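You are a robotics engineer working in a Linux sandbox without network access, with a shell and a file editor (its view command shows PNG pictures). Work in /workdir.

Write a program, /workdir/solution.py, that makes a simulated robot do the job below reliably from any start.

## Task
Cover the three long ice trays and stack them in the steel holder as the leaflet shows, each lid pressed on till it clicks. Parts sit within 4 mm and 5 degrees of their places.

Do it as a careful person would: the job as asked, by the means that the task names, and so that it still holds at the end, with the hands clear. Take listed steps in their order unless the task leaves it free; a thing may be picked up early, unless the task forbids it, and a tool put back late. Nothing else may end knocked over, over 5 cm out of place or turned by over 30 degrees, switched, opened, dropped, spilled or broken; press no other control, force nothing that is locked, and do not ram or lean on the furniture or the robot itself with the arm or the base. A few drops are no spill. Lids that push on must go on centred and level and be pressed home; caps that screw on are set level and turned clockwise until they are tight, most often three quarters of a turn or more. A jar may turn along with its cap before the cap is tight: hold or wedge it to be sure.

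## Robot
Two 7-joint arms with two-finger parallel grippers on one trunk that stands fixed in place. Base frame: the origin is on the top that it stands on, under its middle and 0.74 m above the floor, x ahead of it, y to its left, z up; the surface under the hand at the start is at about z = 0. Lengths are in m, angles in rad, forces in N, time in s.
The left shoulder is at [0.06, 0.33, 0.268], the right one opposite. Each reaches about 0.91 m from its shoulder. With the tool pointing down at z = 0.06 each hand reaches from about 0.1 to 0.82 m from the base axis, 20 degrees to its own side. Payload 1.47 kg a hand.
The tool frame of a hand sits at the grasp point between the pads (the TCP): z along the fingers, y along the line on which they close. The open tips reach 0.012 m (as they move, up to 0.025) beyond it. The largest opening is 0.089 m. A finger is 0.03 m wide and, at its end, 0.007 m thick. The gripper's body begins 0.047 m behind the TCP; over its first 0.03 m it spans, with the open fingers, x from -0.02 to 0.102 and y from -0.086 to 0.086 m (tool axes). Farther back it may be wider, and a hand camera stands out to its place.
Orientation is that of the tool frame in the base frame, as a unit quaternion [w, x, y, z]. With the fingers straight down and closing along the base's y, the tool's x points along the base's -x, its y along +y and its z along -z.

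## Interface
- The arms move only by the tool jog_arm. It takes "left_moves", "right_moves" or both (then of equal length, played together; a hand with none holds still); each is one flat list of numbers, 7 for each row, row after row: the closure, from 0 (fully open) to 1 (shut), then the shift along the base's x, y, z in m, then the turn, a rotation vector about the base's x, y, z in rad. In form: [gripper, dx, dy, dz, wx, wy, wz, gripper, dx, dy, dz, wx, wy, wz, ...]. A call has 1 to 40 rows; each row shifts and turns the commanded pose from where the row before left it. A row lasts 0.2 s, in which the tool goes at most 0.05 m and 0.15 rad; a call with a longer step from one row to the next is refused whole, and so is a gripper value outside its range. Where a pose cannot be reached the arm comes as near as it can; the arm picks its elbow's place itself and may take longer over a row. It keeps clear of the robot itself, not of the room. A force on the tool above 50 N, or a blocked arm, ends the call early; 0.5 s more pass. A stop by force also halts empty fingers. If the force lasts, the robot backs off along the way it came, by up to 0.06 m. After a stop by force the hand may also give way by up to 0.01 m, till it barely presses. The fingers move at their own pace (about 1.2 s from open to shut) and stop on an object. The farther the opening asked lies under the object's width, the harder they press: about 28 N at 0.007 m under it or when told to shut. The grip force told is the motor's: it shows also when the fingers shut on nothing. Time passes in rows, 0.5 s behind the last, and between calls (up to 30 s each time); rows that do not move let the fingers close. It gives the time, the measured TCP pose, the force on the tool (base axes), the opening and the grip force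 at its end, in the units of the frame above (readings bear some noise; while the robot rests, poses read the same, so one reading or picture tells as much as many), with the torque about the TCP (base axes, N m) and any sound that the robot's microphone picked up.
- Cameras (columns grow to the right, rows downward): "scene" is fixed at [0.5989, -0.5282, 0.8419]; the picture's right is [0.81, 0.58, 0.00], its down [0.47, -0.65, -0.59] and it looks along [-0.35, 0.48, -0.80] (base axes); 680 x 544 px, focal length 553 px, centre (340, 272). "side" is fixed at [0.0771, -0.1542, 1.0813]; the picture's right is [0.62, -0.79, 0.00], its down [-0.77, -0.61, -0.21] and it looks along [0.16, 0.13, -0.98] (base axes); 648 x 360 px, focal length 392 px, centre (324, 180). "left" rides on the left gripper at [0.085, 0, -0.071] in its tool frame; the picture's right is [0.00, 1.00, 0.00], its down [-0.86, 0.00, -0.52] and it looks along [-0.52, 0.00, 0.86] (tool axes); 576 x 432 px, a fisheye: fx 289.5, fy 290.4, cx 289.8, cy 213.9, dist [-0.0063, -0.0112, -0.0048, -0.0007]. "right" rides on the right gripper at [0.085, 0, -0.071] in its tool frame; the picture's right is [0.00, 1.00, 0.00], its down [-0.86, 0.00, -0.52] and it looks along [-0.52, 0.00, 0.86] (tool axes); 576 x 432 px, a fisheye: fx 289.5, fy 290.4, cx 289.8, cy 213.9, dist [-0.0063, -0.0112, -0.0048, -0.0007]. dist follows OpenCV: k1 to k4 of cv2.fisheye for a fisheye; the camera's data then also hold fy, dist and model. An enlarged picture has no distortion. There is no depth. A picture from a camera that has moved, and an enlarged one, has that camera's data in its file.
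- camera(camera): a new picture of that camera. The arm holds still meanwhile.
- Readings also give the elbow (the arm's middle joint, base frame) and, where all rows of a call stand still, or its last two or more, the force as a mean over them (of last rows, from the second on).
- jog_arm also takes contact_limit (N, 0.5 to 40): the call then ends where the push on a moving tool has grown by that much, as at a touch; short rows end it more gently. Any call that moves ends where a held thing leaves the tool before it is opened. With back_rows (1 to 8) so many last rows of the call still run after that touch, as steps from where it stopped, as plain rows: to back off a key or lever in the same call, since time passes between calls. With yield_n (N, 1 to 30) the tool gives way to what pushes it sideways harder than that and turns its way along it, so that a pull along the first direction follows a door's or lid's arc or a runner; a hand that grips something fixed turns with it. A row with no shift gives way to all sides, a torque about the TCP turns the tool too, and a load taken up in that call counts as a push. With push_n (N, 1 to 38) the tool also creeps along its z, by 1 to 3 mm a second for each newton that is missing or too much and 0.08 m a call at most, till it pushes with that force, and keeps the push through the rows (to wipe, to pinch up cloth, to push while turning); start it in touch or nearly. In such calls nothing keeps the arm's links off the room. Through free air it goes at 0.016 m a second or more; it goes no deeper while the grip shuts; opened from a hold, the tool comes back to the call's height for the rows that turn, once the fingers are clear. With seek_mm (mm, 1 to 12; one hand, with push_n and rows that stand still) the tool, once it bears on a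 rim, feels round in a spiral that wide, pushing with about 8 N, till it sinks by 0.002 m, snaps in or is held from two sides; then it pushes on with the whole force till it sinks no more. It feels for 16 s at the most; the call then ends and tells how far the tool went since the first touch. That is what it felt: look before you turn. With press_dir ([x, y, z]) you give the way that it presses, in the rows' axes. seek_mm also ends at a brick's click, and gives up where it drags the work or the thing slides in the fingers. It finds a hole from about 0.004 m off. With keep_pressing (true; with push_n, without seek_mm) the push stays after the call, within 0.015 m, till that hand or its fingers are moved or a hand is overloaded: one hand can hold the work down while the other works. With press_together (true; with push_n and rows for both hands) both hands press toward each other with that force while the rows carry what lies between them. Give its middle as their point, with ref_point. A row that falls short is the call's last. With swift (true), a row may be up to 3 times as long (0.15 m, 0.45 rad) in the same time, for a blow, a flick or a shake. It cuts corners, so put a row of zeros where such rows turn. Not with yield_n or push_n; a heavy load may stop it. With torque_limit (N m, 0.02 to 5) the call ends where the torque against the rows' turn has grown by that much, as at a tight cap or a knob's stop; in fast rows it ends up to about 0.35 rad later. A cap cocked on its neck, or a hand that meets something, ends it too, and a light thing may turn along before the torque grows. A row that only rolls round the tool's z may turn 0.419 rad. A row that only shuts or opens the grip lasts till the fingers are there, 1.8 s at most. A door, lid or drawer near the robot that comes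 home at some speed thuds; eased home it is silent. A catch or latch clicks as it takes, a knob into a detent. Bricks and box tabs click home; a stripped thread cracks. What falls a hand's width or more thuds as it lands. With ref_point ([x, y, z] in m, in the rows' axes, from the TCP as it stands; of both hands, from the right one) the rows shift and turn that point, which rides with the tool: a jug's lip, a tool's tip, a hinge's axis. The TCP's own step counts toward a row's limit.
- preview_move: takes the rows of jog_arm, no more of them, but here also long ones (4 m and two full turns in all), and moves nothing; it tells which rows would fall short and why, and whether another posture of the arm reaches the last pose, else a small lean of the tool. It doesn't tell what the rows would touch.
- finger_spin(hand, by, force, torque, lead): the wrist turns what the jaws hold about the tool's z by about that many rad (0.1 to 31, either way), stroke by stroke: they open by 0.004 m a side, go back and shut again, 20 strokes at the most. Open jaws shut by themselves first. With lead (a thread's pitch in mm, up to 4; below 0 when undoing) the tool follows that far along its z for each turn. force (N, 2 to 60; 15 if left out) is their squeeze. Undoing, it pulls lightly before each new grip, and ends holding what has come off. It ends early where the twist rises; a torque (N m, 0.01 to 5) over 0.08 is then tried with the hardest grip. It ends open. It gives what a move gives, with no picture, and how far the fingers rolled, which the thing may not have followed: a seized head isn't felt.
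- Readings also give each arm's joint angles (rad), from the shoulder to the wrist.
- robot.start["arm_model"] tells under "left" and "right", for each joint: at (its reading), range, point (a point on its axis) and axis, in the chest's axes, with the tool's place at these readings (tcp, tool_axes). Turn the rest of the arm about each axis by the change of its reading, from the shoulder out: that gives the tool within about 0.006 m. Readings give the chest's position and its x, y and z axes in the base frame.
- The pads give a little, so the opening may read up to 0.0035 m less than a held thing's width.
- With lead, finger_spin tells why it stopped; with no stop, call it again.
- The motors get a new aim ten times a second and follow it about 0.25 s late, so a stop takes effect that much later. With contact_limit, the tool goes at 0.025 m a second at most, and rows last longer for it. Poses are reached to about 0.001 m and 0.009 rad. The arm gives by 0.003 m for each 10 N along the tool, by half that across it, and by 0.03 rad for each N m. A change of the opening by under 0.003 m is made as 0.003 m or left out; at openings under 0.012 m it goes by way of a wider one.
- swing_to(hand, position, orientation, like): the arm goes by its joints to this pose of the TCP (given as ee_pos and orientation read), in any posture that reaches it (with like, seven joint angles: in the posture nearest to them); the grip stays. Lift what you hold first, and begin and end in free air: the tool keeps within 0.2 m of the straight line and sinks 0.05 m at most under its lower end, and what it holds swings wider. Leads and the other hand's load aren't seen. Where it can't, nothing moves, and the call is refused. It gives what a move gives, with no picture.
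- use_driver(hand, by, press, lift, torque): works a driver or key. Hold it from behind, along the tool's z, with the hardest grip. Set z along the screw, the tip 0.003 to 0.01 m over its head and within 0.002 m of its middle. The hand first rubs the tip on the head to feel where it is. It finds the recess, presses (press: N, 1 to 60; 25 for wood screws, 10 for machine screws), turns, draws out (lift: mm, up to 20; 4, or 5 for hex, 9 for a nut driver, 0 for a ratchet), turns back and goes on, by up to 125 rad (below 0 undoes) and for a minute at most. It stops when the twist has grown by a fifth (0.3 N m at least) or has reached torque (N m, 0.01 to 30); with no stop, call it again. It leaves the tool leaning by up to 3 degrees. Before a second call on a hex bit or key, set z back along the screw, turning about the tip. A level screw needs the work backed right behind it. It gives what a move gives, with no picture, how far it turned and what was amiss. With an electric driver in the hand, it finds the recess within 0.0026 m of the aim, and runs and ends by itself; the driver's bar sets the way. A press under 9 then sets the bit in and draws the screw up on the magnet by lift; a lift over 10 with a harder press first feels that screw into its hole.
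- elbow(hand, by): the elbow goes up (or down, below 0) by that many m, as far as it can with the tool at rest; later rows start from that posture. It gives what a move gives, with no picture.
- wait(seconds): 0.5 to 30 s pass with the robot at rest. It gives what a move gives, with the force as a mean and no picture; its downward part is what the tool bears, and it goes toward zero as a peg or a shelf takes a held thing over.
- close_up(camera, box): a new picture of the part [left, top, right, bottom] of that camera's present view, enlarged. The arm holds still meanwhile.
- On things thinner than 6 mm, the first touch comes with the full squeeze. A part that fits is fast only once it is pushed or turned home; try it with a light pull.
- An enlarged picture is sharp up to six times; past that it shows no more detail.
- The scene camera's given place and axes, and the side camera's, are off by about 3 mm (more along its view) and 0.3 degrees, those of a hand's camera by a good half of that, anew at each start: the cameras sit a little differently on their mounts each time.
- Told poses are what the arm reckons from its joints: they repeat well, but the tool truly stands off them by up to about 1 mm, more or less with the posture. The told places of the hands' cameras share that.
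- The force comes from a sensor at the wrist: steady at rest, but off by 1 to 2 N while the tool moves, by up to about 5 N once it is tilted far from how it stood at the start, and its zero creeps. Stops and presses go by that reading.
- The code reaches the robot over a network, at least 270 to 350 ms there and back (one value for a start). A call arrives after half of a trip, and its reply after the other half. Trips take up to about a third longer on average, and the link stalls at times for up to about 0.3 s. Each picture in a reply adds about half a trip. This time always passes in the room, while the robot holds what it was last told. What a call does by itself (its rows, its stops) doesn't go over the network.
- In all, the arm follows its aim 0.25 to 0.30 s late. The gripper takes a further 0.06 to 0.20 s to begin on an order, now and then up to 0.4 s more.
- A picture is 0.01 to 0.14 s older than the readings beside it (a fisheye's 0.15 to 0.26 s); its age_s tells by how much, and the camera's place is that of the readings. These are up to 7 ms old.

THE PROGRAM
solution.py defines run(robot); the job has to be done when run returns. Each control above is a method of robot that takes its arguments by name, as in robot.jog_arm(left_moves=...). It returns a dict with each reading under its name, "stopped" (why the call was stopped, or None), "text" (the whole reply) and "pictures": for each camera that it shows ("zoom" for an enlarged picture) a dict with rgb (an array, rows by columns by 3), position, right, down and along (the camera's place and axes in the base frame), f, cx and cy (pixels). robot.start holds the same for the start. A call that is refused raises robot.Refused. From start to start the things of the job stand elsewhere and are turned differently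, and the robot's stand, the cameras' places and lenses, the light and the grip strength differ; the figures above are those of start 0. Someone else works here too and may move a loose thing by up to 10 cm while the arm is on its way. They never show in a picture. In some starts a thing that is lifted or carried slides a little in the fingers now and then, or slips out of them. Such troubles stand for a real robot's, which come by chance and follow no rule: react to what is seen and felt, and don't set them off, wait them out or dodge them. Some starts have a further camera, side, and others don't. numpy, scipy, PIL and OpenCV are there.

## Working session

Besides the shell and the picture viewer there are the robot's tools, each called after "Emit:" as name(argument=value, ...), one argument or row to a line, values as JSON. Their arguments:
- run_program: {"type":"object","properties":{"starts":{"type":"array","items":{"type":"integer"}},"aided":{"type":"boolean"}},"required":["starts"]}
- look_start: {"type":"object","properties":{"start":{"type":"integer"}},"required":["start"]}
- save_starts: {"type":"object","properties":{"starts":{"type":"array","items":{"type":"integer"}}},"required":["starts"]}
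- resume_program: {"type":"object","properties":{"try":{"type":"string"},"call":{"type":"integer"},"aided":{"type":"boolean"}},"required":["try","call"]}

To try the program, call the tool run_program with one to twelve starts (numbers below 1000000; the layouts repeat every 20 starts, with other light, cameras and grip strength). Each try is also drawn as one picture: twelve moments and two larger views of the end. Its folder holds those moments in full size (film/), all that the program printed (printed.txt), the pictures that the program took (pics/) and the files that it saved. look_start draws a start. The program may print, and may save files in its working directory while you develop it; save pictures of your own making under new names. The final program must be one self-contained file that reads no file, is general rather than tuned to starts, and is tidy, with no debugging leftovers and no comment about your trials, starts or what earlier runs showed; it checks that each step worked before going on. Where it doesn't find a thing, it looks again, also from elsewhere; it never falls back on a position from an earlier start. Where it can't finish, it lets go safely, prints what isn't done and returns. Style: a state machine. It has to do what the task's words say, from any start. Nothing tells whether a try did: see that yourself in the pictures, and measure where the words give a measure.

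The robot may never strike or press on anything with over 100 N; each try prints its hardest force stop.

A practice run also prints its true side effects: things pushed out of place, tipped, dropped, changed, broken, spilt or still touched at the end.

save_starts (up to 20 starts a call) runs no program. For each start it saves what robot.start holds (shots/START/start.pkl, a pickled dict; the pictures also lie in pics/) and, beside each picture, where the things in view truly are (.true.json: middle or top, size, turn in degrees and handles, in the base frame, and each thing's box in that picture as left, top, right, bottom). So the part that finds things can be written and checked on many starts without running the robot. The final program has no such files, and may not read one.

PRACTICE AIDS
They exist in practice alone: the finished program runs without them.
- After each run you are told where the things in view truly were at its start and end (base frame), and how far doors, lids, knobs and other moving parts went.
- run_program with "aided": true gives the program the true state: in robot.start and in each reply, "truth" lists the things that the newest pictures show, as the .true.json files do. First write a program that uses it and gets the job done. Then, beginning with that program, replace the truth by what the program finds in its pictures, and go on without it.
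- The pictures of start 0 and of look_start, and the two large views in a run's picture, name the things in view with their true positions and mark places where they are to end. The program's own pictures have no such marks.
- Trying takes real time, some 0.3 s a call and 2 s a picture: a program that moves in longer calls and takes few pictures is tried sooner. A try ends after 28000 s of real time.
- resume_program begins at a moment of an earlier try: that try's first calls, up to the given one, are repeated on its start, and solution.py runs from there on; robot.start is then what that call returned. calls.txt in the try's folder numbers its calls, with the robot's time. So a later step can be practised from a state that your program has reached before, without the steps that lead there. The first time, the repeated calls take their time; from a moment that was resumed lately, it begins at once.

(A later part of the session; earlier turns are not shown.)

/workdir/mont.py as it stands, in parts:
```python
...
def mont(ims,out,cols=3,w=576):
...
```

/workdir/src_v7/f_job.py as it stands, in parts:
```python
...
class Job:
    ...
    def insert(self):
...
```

Emit:
run_program(
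  starts=[82,83,84,85,93,94,95,96,97,98,99,101],
)

```text
start 82: the program ran to its end; ended at 498 s after 311 calls; force stops 0; side effects: none; picture: runs/037_start82/film.png
truly, at the start (base frame, m): steel freezer holder middle [0.377, -0.014, 0.065], turned 38.0 degrees; long black ice tray middle [0.364, 0.247, 0.028], turned -95.0 degrees; long red ice tray middle [0.447, 0.24, 0.028], turned -95.0 degrees; long teal ice tray middle [0.282, 0.255, 0.028], turned -95.0 degrees; long milky lid middle [0.231, -0.253, 0.02], turned -60.0 degrees; long milky lid middle [0.347, -0.331, 0.02], turned 95.0 degrees; long milky lid middle [0.446, -0.221, 0.019], turned 104.0 degrees; blue lid board middle [0.338, -0.294, 0.008], turned -88.0 degrees; ice tray leaflet middle [0.615, -0.02, 0.133], turned -90.0 degrees; blue tray board middle [0.364, 0.247, 0.006], turned -95.0 degrees
truly, at the end (base frame, m): steel freezer holder middle [0.377, -0.014, 0.065], turned 38.0 degrees; long black ice tray middle [0.378, -0.014, 0.028], turned -141.0 degrees; long red ice tray middle [0.377, -0.014, 0.071], turned -142.0 degrees; long teal ice tray middle [0.377, -0.013, 0.113], turned -141.0 degrees; long milky lid middle [0.377, -0.013, 0.132], turned -142.0 degrees; long milky lid middle [0.378, -0.014, 0.047], turned -141.0 degrees; long milky lid middle [0.377, -0.014, 0.089], turned 39.0 degrees; blue lid board middle [0.338, -0.294, 0.008], turned -88.0 degrees; blue tray board middle [0.364, 0.247, 0.006], turned -95.0 degrees
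All three trays are covered and stacked.

start 83: the program ran to its end; ended at 641 s after 380 calls; force stops 0; side effects: none; picture: runs/037_start83/film.png
truly, at the start (base frame, m): steel freezer holder middle [0.327, 0.034, 0.065], turned -41.0 degrees; long black ice tray middle [0.307, 0.314, 0.028], turned -103.0 degrees; long red ice tray middle [0.388, 0.295, 0.028], turned -103.0 degrees; long teal ice tray middle [0.227, 0.333, 0.028], turned -103.0 degrees; long milky lid middle [0.228, -0.231, 0.019], turned 117.0 degrees; long milky lid middle [0.357, -0.247, 0.022], turned -87.0 degrees; long milky lid middle [0.446, -0.179, 0.019], turned 87.0 degrees; blue tray board middle [0.307, 0.314, 0.006], turned -103.0 degrees; blue lid board middle [0.357, -0.247, 0.008], turned -87.0 degrees; ice tray leaflet middle [0.609, 0.023, 0.133], turned -92.0 degrees
truly, at the end (base frame, m): steel freezer holder middle [0.327, 0.034, 0.065], turned -41.0 degrees; long black ice tray middle [0.328, 0.035, 0.028], turned -40.0 degrees; long red ice tray middle [0.328, 0.034, 0.071], turned -41.0 degrees; long teal ice tray middle [0.329, 0.034, 0.113], turned -40.0 degrees; long milky lid middle [0.329, 0.034, 0.132], turned 139.0 degrees; long milky lid middle [0.328, 0.035, 0.047], turned -41.0 degrees; long milky lid middle [0.328, 0.034, 0.089], turned 139.0 degrees; blue tray board middle [0.307, 0.314, 0.006], turned -103.0 degrees; blue lid board middle [0.351, -0.247, 0.008], turned -86.0 degrees
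carry: the lid does not show in the hand as it should
All three trays are covered and stacked.

start 84: the program ran to its end; ended at 485 s after 290 calls; force stops 0; side effects: none; picture: runs/037_start84/film.png
truly, at the start (base frame, m): steel freezer holder middle [0.308, -0.026, 0.065], turned 168.0 degrees; long black ice tray middle [0.333, 0.236, 0.028], turned -101.0 degrees; long red ice tray middle [0.415, 0.221, 0.028], turned -101.0 degrees; long teal ice tray middle [0.252, 0.252, 0.028], turned -101.0 degrees; long milky lid middle [0.227, -0.259, 0.019], turned -111.0 degrees; long milky lid middle [0.34, -0.318, 0.022], turned -88.0 degrees; long milky lid middle [0.423, -0.314, 0.022], turned -88.0 degrees; blue lid board middle [0.34, -0.318, 0.008], turned -88.0 degrees; ice tray leaflet middle [0.614, -0.097, 0.133], turned -93.0 degrees; blue tray board middle [0.333, 0.236, 0.006], turned -101.0 degrees
truly, at the end (base frame, m): steel freezer holder middle [0.308, -0.026, 0.065], turned 168.0 degrees; long black ice tray middle [0.308, -0.026, 0.028], turned -12.0 degrees; long red ice tray middle [0.308, -0.026, 0.071], turned -12.0 degrees; long teal ice tray middle [0.308, -0.026, 0.113], turned -12.0 degrees; long milky lid middle [0.308, -0.026, 0.132], turned -12.0 degrees; long milky lid middle [0.308, -0.026, 0.047], turned 168.0 degrees; long milky lid middle [0.308, -0.026, 0.089], turned 168.0 degrees; blue lid board middle [0.34, -0.317, 0.008], turned -88.0 degrees; blue tray board middle [0.333, 0.236, 0.006], turned -101.0 degrees
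All three trays are covered and stacked.

start 85: the program ran to its end; ended at 466 s after 293 calls; force stops 0; side effects: none; picture: runs/037_start85/film.png
truly, at the start (base frame, m): steel freezer holder middle [0.278, 0.051, 0.065], turned 111.0 degrees; long black ice tray middle [0.348, 0.339, 0.028], turned -76.0 degrees; long red ice tray middle [0.428, 0.359, 0.028], turned -76.0 degrees; long teal ice tray middle [0.267, 0.319, 0.028], turned -76.0 degrees; long milky lid middle [0.217, -0.254, 0.017], turned 26.0 degrees; long milky lid middle [0.351, -0.255, 0.022], turned -101.0 degrees; long milky lid middle [0.433, -0.271, 0.022], turned -101.0 degrees; blue lid board middle [0.351, -0.255, 0.008], turned -101.0 degrees; ice tray leaflet middle [0.623, 0.03, 0.133], turned -90.0 degrees; blue tray board middle [0.348, 0.339, 0.006], turned -76.0 degrees
truly, at the end (base frame, m): steel freezer holder middle [0.278, 0.051, 0.065], turned 111.0 degrees; long black ice tray middle [0.278, 0.052, 0.028], turned -69.0 degrees; long red ice tray middle [0.279, 0.052, 0.071], turned -69.0 degrees; long teal ice tray middle [0.278, 0.052, 0.113], turned -69.0 degrees; long milky lid middle [0.278, 0.052, 0.132], turned 111.0 degrees; long milky lid middle [0.279, 0.052, 0.089], turned -69.0 degrees; long milky lid middle [0.278, 0.052, 0.047], turned -69.0 degrees; blue tray board middle [0.348, 0.339, 0.006], turned -76.0 degrees; blue lid board middle [0.351, -0.255, 0.008], turned -101.0 degrees
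All three trays are covered and stacked.

start 93: the program ran to its end; ended at 1724 s after 1166 calls; force stops 0; side effects: none; picture: runs/037_start93/film.png
truly, at the start (base frame, m): steel freezer holder middle [0.302, 0.077, 0.065], turned -158.0 degrees; long black ice tray middle [0.274, 0.306, 0.029], turned -112.0 degrees; long red ice tray middle [0.371, 0.302, 0.028], turned -111.0 degrees; long teal ice tray middle [0.215, 0.361, 0.028], turned -111.0 degrees; long milky lid middle [0.196, -0.149, 0.018], turned -152.0 degrees; long milky lid middle [0.321, -0.208, 0.022], turned 77.0 degrees; long milky lid middle [0.379, -0.255, 0.022], turned -106.0 degrees; ice tray leaflet middle [0.568, 0.094, 0.133], turned -91.0 degrees; blue tray board middle [0.293, 0.331, 0.006], turned -111.0 degrees; blue lid board middle [0.299, -0.233, 0.008], turned -106.0 degrees
truly, at the end (base frame, m): steel freezer holder middle [0.315, 0.087, 0.065], turned -158.0 degrees; long black ice tray middle [0.315, 0.088, 0.028], turned 22.0 degrees; long red ice tray middle [0.315, 0.088, 0.071], turned -159.0 degrees; long teal ice tray middle [0.316, 0.087, 0.113], turned 22.0 degrees; long milky lid middle [0.315, 0.088, 0.047], turned -159.0 degrees; long milky lid middle [0.316, 0.087, 0.132], turned 22.0 degrees; long milky lid middle [0.315, 0.088, 0.089], turned -158.0 degrees; blue tray board middle [0.293, 0.331, 0.006], turned -111.0 degrees; blue lid board middle [0.3, -0.233, 0.008], turned -106.0 degrees
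sight_holder: the holder is not where it was
pick: the fingers met something
pick: the fingers met something
pick: the part slipped out of the fingers
pick: the left arm fell short
pick: the part slipped out of the fingers
pick: the fingers met something
pick: the fingers met something
pick: the fingers met something
approach: the lid is not where it was
pick: the fingers met something
All three trays are covered and stacked.

start 94: the program ran to its end; ended at 524 s after 300 calls; force stops 0; side effects: none; picture: runs/037_start94/film.png
truly, at the start (base frame, m): steel freezer holder middle [0.342, -0.102, 0.065], turned -143.0 degrees; long black ice tray middle [0.314, 0.218, 0.028], turned -80.0 degrees; long red ice tray middle [0.396, 0.232, 0.028], turned -80.0 degrees; long teal ice tray middle [0.233, 0.203, 0.028], turned -80.0 degrees; long milky lid middle [0.212, -0.393, 0.017], turned 38.0 degrees; long milky lid middle [0.343, -0.373, 0.022], turned -85.0 degrees; long milky lid middle [0.439, -0.334, 0.021], turned 100.0 degrees; blue lid board middle [0.343, -0.373, 0.008], turned -85.0 degrees; ice tray leaflet middle [0.612, -0.13, 0.133], turned -89.0 degrees; blue tray board middle [0.314, 0.218, 0.006], turned -80.0 degrees
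truly, at the end (base frame, m): steel freezer holder middle [0.342, -0.102, 0.065], turned -143.0 degrees; long black ice tray middle [0.342, -0.102, 0.028], turned -143.0 degrees; long red ice tray middle [0.343, -0.103, 0.071], turned -143.0 degrees; long teal ice tray middle [0.342, -0.103, 0.113], turned -143.0 degrees; long milky lid middle [0.342, -0.103, 0.132], turned 36.0 degrees; long milky lid middle [0.342, -0.102, 0.047], turned -143.0 degrees; long milky lid middle [0.343, -0.103, 0.089], turned -143.0 degrees; blue lid board middle [0.341, -0.374, 0.008], turned -85.0 degrees; blue tray board middle [0.315, 0.218, 0.006], turned -80.0 degrees
All three trays are covered and stacked.

start 95: the program ran to its end; ended at 520 s after 304 calls; force stops 0; side effects: none; picture: runs/037_start95/film.png
truly, at the start (base frame, m): steel freezer holder middle [0.283, 0.057, 0.065], turned -150.0 degrees; long black ice tray middle [0.328, 0.298, 0.028], turned -91.0 degrees; long red ice tray middle [0.411, 0.296, 0.028], turned -91.0 degrees; long teal ice tray middle [0.245, 0.3, 0.028], turned -91.0 degrees; long milky lid middle [0.214, -0.277, 0.018], turned 132.0 degrees; long milky lid middle [0.351, -0.225, 0.022], turned -96.0 degrees; long milky lid middle [0.433, -0.234, 0.022], turned -96.0 degrees; ice tray leaflet middle [0.602, 0.083, 0.133], turned -90.0 degrees; blue lid board middle [0.351, -0.225, 0.008], turned -96.0 degrees; blue tray board middle [0.328, 0.298, 0.006], turned -91.0 degrees
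truly, at the end (base frame, m): steel freezer holder middle [0.283, 0.057, 0.065], turned -150.0 degrees; long black ice tray middle [0.284, 0.058, 0.028], turned -150.0 degrees; long red ice tray middle [0.284, 0.058, 0.071], turned -150.0 degrees; long teal ice tray middle [0.284, 0.058, 0.113], turned 30.0 degrees; long milky lid middle [0.284, 0.058, 0.132], turned 30.0 degrees; long milky lid middle [0.284, 0.058, 0.047], turned -150.0 degrees; long milky lid middle [0.284, 0.058, 0.089], turned -150.0 degrees; blue tray board middle [0.328, 0.298, 0.006], turned -91.0 degrees; blue lid board middle [0.348, -0.229, 0.008], turned -95.0 degrees
All three trays are covered and stacked.

start 96: the program ran to its end; ended at 2396 s after 1691 calls; force stops 0; side effects: none; picture: runs/037_start96/film.png
truly, at the start (base frame, m): steel freezer holder middle [0.32, -0.09, 0.065], turned -99.0 degrees; long black ice tray middle [0.273, 0.186, 0.028], turned -91.0 degrees; long red ice tray middle [0.356, 0.184, 0.028], turned -91.0 degrees; long teal ice tray middle [0.19, 0.188, 0.028], turned -91.0 degrees; long milky lid middle [0.184, -0.385, 0.022], turned 85.0 degrees; long milky lid middle [0.285, -0.369, 0.022], turned -107.0 degrees; long milky lid middle [0.361, -0.404, 0.022], turned -103.0 degrees; ice tray leaflet middle [0.549, -0.034, 0.133], turned -91.0 degrees; blue tray board middle [0.273, 0.186, 0.006], turned -91.0 degrees; blue lid board middle [0.28, -0.385, 0.008], turned -103.0 degrees
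truly, at the end (base frame, m): steel freezer holder middle [0.32, -0.09, 0.065], turned -98.0 degrees; long black ice tray middle [0.32, -0.09, 0.028], turned -98.0 degrees; long red ice tray middle [0.321, -0.089, 0.071], turned -98.0 degrees; long teal ice tray middle [0.32, -0.09, 0.113], turned -98.0 degrees; long milky lid middle [0.272, -0.171, 0.106], turned 82.0 degrees; long milky lid middle [0.32, -0.09, 0.047], turned -98.0 degrees; long milky lid middle [0.321, -0.089, 0.089], turned -98.0 degrees; blue lid board middle [0.28, -0.385, 0.008], turned -103.0 degrees; blue tray board middle [0.273, 0.186, 0.006], turned -91.0 degrees
carry: the part slipped out of the fingers
slide: there is no way to take the lid
plan: no lid is to be seen
plan: no lid is to be seen
plan: no lid is to be seen
plan: no lid is to be seen
plan: no lid is to be seen
plan: no lid is to be seen
plan: no lid is to be seen
plan: no lid is to be seen
plan: no lid is to be seen
plan: no lid is to be seen
plan: no lid is to be seen
plan: no lid is to be seen
plan: no lid is to be seen
plan: no lid is to be seen
plan: no lid is to be seen
plan: no lid is to be seen
plan: no lid is to be seen
plan: no lid is to be seen
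plan: no lid is to be seen
Not done: lid

start 97: the program ran to its end; ended at 600 s after 372 calls; force stops 0; side effects: none; picture: runs/037_start97/film.png
truly, at the start (base frame, m): steel freezer holder middle [0.334, -0.003, 0.065], turned -20.0 degrees; long black ice tray middle [0.354, 0.265, 0.028], turned -79.0 degrees; long red ice tray middle [0.435, 0.281, 0.028], turned -79.0 degrees; long teal ice tray middle [0.272, 0.25, 0.028], turned -79.0 degrees; long milky lid middle [0.232, -0.211, 0.022], turned 70.0 degrees; long milky lid middle [0.321, -0.238, 0.022], turned -96.0 degrees; long milky lid middle [0.413, -0.31, 0.02], turned -114.0 degrees; ice tray leaflet middle [0.624, 0.011, 0.133], turned -91.0 degrees; blue lid board middle [0.321, -0.238, 0.008], turned -96.0 degrees; blue tray board middle [0.354, 0.265, 0.006], turned -79.0 degrees
truly, at the end (base frame, m): steel freezer holder middle [0.375, 0.031, 0.065], turned -18.0 degrees; long black ice tray middle [0.376, 0.032, 0.028], turned -19.0 degrees; long red ice tray middle [0.376, 0.032, 0.071], turned -19.0 degrees; long teal ice tray middle [0.377, 0.032, 0.113], turned -19.0 degrees; long milky lid middle [0.376, 0.032, 0.089], turned 161.0 degrees; long milky lid middle [0.376, 0.032, 0.047], turned -19.0 degrees; long milky lid middle [0.377, 0.032, 0.132], turned 161.0 degrees; blue tray board middle [0.354, 0.265, 0.006], turned -79.0 degrees; blue lid board middle [0.321, -0.238, 0.008], turned -96.0 degrees
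sight_holder: the holder is not where it was
All three trays are covered and stacked.

start 98: the program ran to its end; ended at 468 s after 290 calls; force stops 0; side effects: none; picture: runs/037_start98/film.png
truly, at the start (base frame, m): steel freezer holder middle [0.327, 0.047, 0.065], turned 31.0 degrees; long black ice tray middle [0.319, 0.329, 0.028], turned -102.0 degrees; long red ice tray middle [0.4, 0.312, 0.028], turned -102.0 degrees; long teal ice tray middle [0.238, 0.345, 0.028], turned -102.0 degrees; long milky lid middle [0.271, -0.237, 0.022], turned -99.0 degrees; long milky lid middle [0.353, -0.249, 0.022], turned -99.0 degrees; long milky lid middle [0.469, -0.263, 0.019], turned -95.0 degrees; blue lid board middle [0.353, -0.249, 0.008], turned -99.0 degrees; ice tray leaflet middle [0.623, 0.029, 0.133], turned -90.0 degrees; blue tray board middle [0.319, 0.329, 0.006], turned -102.0 degrees
truly, at the end (base frame, m): steel freezer holder middle [0.327, 0.047, 0.065], turned 31.0 degrees; long black ice tray middle [0.328, 0.047, 0.028], turned -149.0 degrees; long red ice tray middle [0.329, 0.048, 0.071], turned -149.0 degrees; long teal ice tray middle [0.328, 0.047, 0.113], turned -149.0 degrees; long milky lid middle [0.328, 0.047, 0.132], turned -148.0 degrees; long milky lid middle [0.329, 0.048, 0.089], turned -149.0 degrees; long milky lid middle [0.328, 0.047, 0.047], turned -149.0 degrees; blue tray board middle [0.319, 0.329, 0.006], turned -102.0 degrees; blue lid board middle [0.353, -0.249, 0.008], turned -99.0 degrees
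All three trays are covered and stacked.

start 99: the program ran to its end; ended at 599 s after 368 calls; force stops 0; side effects: none; picture: runs/037_start99/film.png
truly, at the start (base frame, m): steel freezer holder middle [0.285, 0.013, 0.065], turned 19.0 degrees; long black ice tray middle [0.332, 0.298, 0.028], turned 101.0 degrees; long red ice tray middle [0.409, 0.301, 0.028], turned -81.0 degrees; long teal ice tray middle [0.252, 0.258, 0.028], turned -69.0 degrees; long milky lid middle [0.24, -0.228, 0.016], turned 91.0 degrees; long milky lid middle [0.35, -0.392, 0.02], turned 90.0 degrees; long milky lid middle [0.451, -0.228, 0.02], turned -74.0 degrees; blue lid board middle [0.358, -0.307, 0.008], turned -89.0 degrees; ice tray leaflet middle [0.616, -0.025, 0.133], turned -89.0 degrees; blue tray board middle [0.327, 0.289, 0.006], turned -81.0 degrees
truly, at the end (base frame, m): steel freezer holder middle [0.285, 0.013, 0.065], turned 19.0 degrees; long black ice tray middle [0.286, 0.013, 0.028], turned -162.0 degrees; long red ice tray middle [0.285, 0.013, 0.071], turned 18.0 degrees; long teal ice tray middle [0.284, 0.012, 0.113], turned -161.0 degrees; long milky lid middle [0.284, 0.012, 0.132], turned 19.0 degrees; long milky lid middle [0.286, 0.013, 0.047], turned -161.0 degrees; long milky lid middle [0.285, 0.013, 0.089], turned -162.0 degrees; blue lid board middle [0.358, -0.307, 0.008], turned -89.0 degrees; blue tray board middle [0.327, 0.289, 0.006], turned -81.0 degrees
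pick: the fingers met something
All three trays are covered and stacked.

start 101: the program ran to its end; ended at 506 s after 302 calls; force stops 0; side effects: none; picture: runs/037_start101/film.png
truly, at the start (base frame, m): steel freezer holder middle [0.323, 0.096, 0.065], turned -95.0 degrees; long black ice tray middle [0.264, 0.381, 0.028], turned -97.0 degrees; long red ice tray middle [0.346, 0.371, 0.028], turned -97.0 degrees; long teal ice tray middle [0.181, 0.39, 0.028], turned -97.0 degrees; long milky lid middle [0.175, -0.121, 0.014], turned 54.0 degrees; long milky lid middle [0.294, -0.21, 0.022], turned -98.0 degrees; long milky lid middle [0.376, -0.221, 0.022], turned -98.0 degrees; ice tray leaflet middle [0.565, 0.105, 0.133], turned -89.0 degrees; blue lid board middle [0.294, -0.21, 0.008], turned -98.0 degrees; blue tray board middle [0.264, 0.381, 0.006], turned -97.0 degrees
truly, at the end (base frame, m): steel freezer holder middle [0.323, 0.096, 0.065], turned -95.0 degrees; long black ice tray middle [0.324, 0.096, 0.028], turned -95.0 degrees; long red ice tray middle [0.324, 0.096, 0.071], turned 85.0 degrees; long teal ice tray middle [0.324, 0.095, 0.113], turned -95.0 degrees; long milky lid middle [0.324, 0.095, 0.132], turned 85.0 degrees; long milky lid middle [0.324, 0.096, 0.089], turned -95.0 degrees; long milky lid middle [0.324, 0.096, 0.047], turned -95.0 degrees; blue tray board middle [0.264, 0.381, 0.006], turned -97.0 degrees; blue lid board middle [0.295, -0.211, 0.008], turned -98.0 degrees
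All three trays are covered and stacked.
```

```bash
cd /workdir && cp solution.py dev/solution_037.py && rm -rf src_v8 && cp -r src src_v8; cmp solution.py runs/037_start96/solution.py; ls runs/037_start96/film; cat dev/res.py; cat mont.py
```

```text
00_0s.png
01_49s.png
02_120s.png
03_217s.png
04_352s.png
05_543s.png
06_806s.png
07_1007s.png
08_1238s.png
09_1606s.png
10_1981s.png
11_2396s.png


# ---- dev: resume with N parts done
_ji=Job.__init__
def _j2(s,r):
    r.start=dict(r.r.wait(seconds=.5)); r.start['pictures']={c:r.r.camera(camera=c)['pictures'][c] for c in('left','right')}
    _ji(s,r); s.stack=[Thing(LID if i%2 else TRAY,shift(z=SEAT_HEIGHTS[i])) for i in range(DONE)]
Job.__init__=_j2
DONE=5
import sys,cv2,numpy as np
def mont(ims,out,cols=3,w=576):
    ims=[cv2.resize(i,(w,int(i.shape[0]*w/i.shape[1])),interpolation=cv2.INTER_AREA if w<i.shape[1] else cv2.INTER_CUBIC) for i in ims]
    rows=[]
    for k in range(0,len(ims),cols):
        r=ims[k:k+cols]; h=max(i.shape[0] for i in r)
        c=np.zeros((h,w*cols,3),np.uint8)
        for j,i in enumerate(r): c[:i.shape[0],j*w:(j+1)*w]=i
        rows.append(c)
    cv2.imwrite(out,np.vstack(rows))
if __name__=='__main__':
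    mont([cv2.imread(f) for f in sys.argv[4:]],sys.argv[1],int(sys.argv[2]),int(sys.argv[3]))
```

View /workdir/runs/037_start96/film.png

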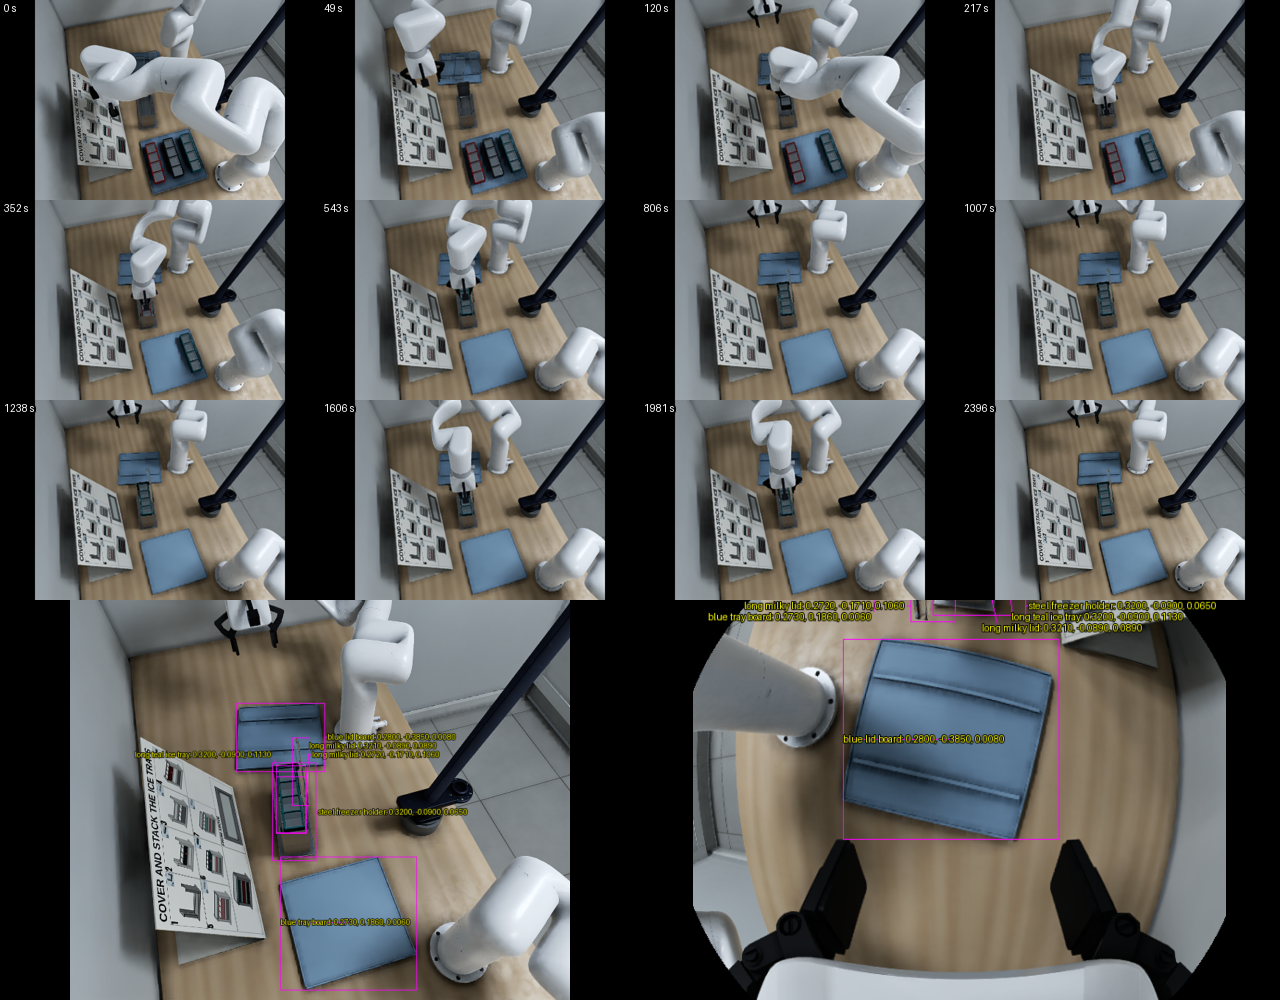

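View /workdir/runs/037_start93/film.png

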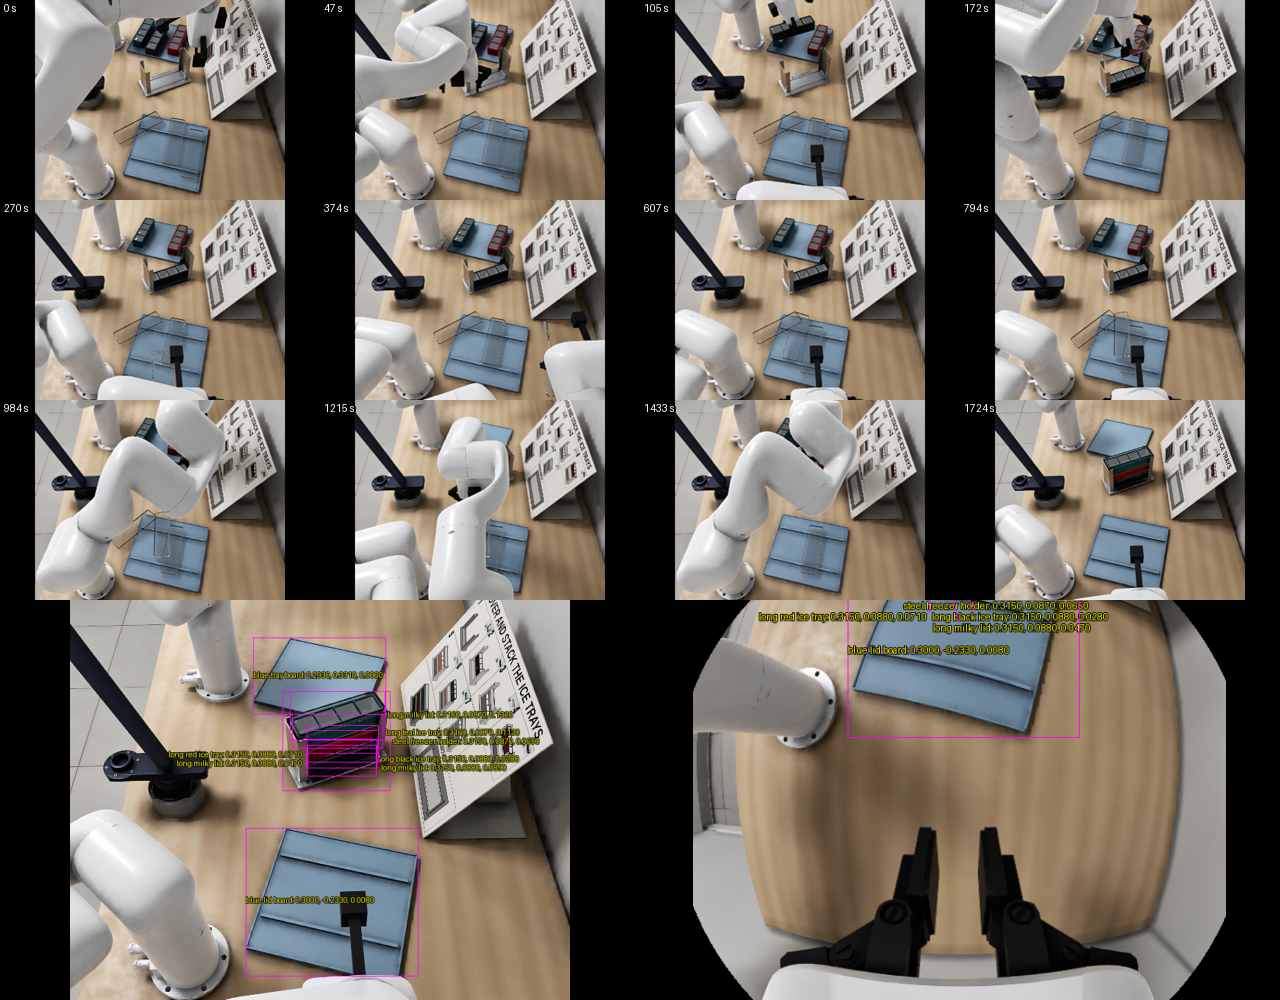

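```bash
cd /workdir && cat > dev/calls.py <<'E'
import sys,itertools
L=[l.split() for l in open(f'/workdir/runs/{sys.argv[1]}/calls.txt')]
a,b=int(sys.argv[2]),int(sys.argv[3])
o=[]
for k,g in itertools.groupby(L[a-1:b],key=lambda l:l[3]):
    g=list(g)
    o.append(f"{k[0]}{len(g)}" if k!='close_up' else f"[C{g[0][0]}{'+%d'%(len(g)-1) if len(g)>1 else ''}@{float(g[0][1]):.0f}]")
print(''.join(o))
E
python dev/calls.py 037_start96 250 420; echo; ls runs/037_start96/pics | grep png | sed 's/_zoom.png//' | sort -n | sed -n '55,150p' | tr '\n' ' '; echo; echo; python dev/calls.py 037_start93 58 1166 | sed -E 's/(\[C[0-9]+\+[123]@[0-9]+\]p1j1(p1j1)?){5,}/ SURVEY /g'; cat runs/037_start96/pics/$(ls runs/037_start96/pics | grep json | sed -n 70p) | tr -d ' \n' | cut -c1-600
```

```text
[C250@416]j10[C261@434]p1j1p1j2[C267@445]j2[C270@454]j4p2j3p1j2p1j1[C285+3@478]p1j1[C291+1@482]p1j1[C295+3@486]p1j1[C301+3@490]p1j1p1j1[C309+3@498]p1j1[C315+1@502]p1j1[C319+3@506]p1j1[C325+3@510]p1j1p1j2[C334@538]j15p1j4p1j1[C357+3@585]p1j1[C363+3@589]p1j1[C369+3@594]p1j1[C375+3@598]p1j1p1j1[C383+3@605]p1j1[C389+3@610]p1j1[C395+3@615]p1j1[C401+3@621]p1j3p1j1[C411+3@647]p1j1[C417+1@652]p1j1

203 210 213 222 223 230 255 259 268 269 276 287 298 305 308 324 325 326 327 330 331 334 335 336 337 341 342 343 344 349 350 351 352 355 356 359 360 361 362 365 366 367 368 375 400 401 402 403 406 407 408 409 412 413 414 415 418 419 420 421 427 428 429 430 433 434 435 436 439 440 441 442 445 446 447 448 456 457 458 459 462 463 466 467 468 469 472 473 474 475 480 481 482 483 486 487 

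j1p1j2[C62@81]j2[C65@90]j4p2j1[C73+1@105]p1j5[C81@112]j9[C91@133]p1j1p1j2[C97@146]j2[C100@154]j4p2j1[C108+1@166]p1j5[C116@174]p2j1[C120+1@177]p1j5[C128@184]p2j1[C132+1@187]p1j5[C140@194]j25p1j2p1j2[C172@254]j1p1j2p1j1 SURVEY p1j2[C228@324]j2[C231@333]j5p1j2p1j1 SURVEY p1j2[C295@415]j2[C298@424]j6p1j2p1j1 SURVEY p1j3[C360@519]j9p1j2p1j1 SURVEY p1j2[C428@614]j2[C431@624]j6p1j2p1j1 SURVEY p1j2[C492@707]j2[C495@714]j6p1j2p1j1 SURVEY p1j2[C560@799]j2[C563@808]j8p1j2p1j1 SURVEY p1j2[C626@889]j2[C629@898]j8p1j2p1j1 SURVEY p1j2[C696@984]j2[C699@991]j4p2j1[C707+1@1003]p1j5[C715@1012]j25p1j1p1j2[C746@1070]j2[C749@1078]j4p2j1[C757+1@1089]p1j3[C763@1095]j9[C773@1114]p1j1p1j2[C779@1126]j2[C782@1134]j7p1j2p1j1 SURVEY p1j2[C844@1212]j2[C847@1220]j2p1j2p1j1 SURVEY p1j2[C908@1298]j2[C911@1306]j7p1j2p1j1 SURVEY p1j2[C973@1383]j2[C976@1390]j5p2j1[C985+1@1404]p1j5[C993@1411]j23p1j1p1j7p1j1[C1029@1480]p3j2[C1035@1489]p1j7p1j2p1j1p2j1[C1052+1@1527]p1j2[C1057@1531]j22p1j1p1j2[C1085@1584]j2[C1088@1594]j4p2j1[C1096+1@1609]p1j5[C1104@1618]j9[C1114@1634]p1j1p1j2[C1120@1647]j2[C1123@1656]j4p2j1[C1131+1@1668]p1j5[C1139@1675]j25p1j1
{"position":[0.3007,0.0194,0.3415],"right":[-1.0,-0.0012,0.0008],"down":[-0.0006,0.8566,0.5161],"along":[-0.0013,0.5161,-0.8566],"f":717.1,"cx":590.4,"cy":8.9,"age_s":0.225}
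```

```bash
cd /workdir && cat > dev/pic.py <<'E'
import sys,glob,cv2; sys.path.insert(0,'/workdir')
from mont import mont
run=sys.argv[1]; d=f'/workdir/runs/{run}'
C=[int(l.split()[0]) for l in open(d+'/calls.txt') if 'close_up' in l]
P=sorted(glob.glob(d+'/pics/*_zoom.png'),key=lambda p:int(p.split('/')[-1].split('_')[0]))
print(len(C),len(P)); M=dict(zip(C,P)); ims=[]
for c in sys.argv[4:]:
    i=cv2.imread(M[int(c)]); cv2.putText(i,c,(5,30),0,1,(0,255,255),2); ims.append(i)
mont(ims,'/workdir/dev/m.png',int(sys.argv[2]),int(sys.argv[3]))
E
python dev/pic.py 037_start96 3 460 301 319 321 325 327 334; cp dev/m.png dev/m1.png; python dev/pic.py 037_start93 4 380 100 109 116 121 133 172 231 298 360 431 495 563 629 699 782 847
```

```text
684 684
431 431
```

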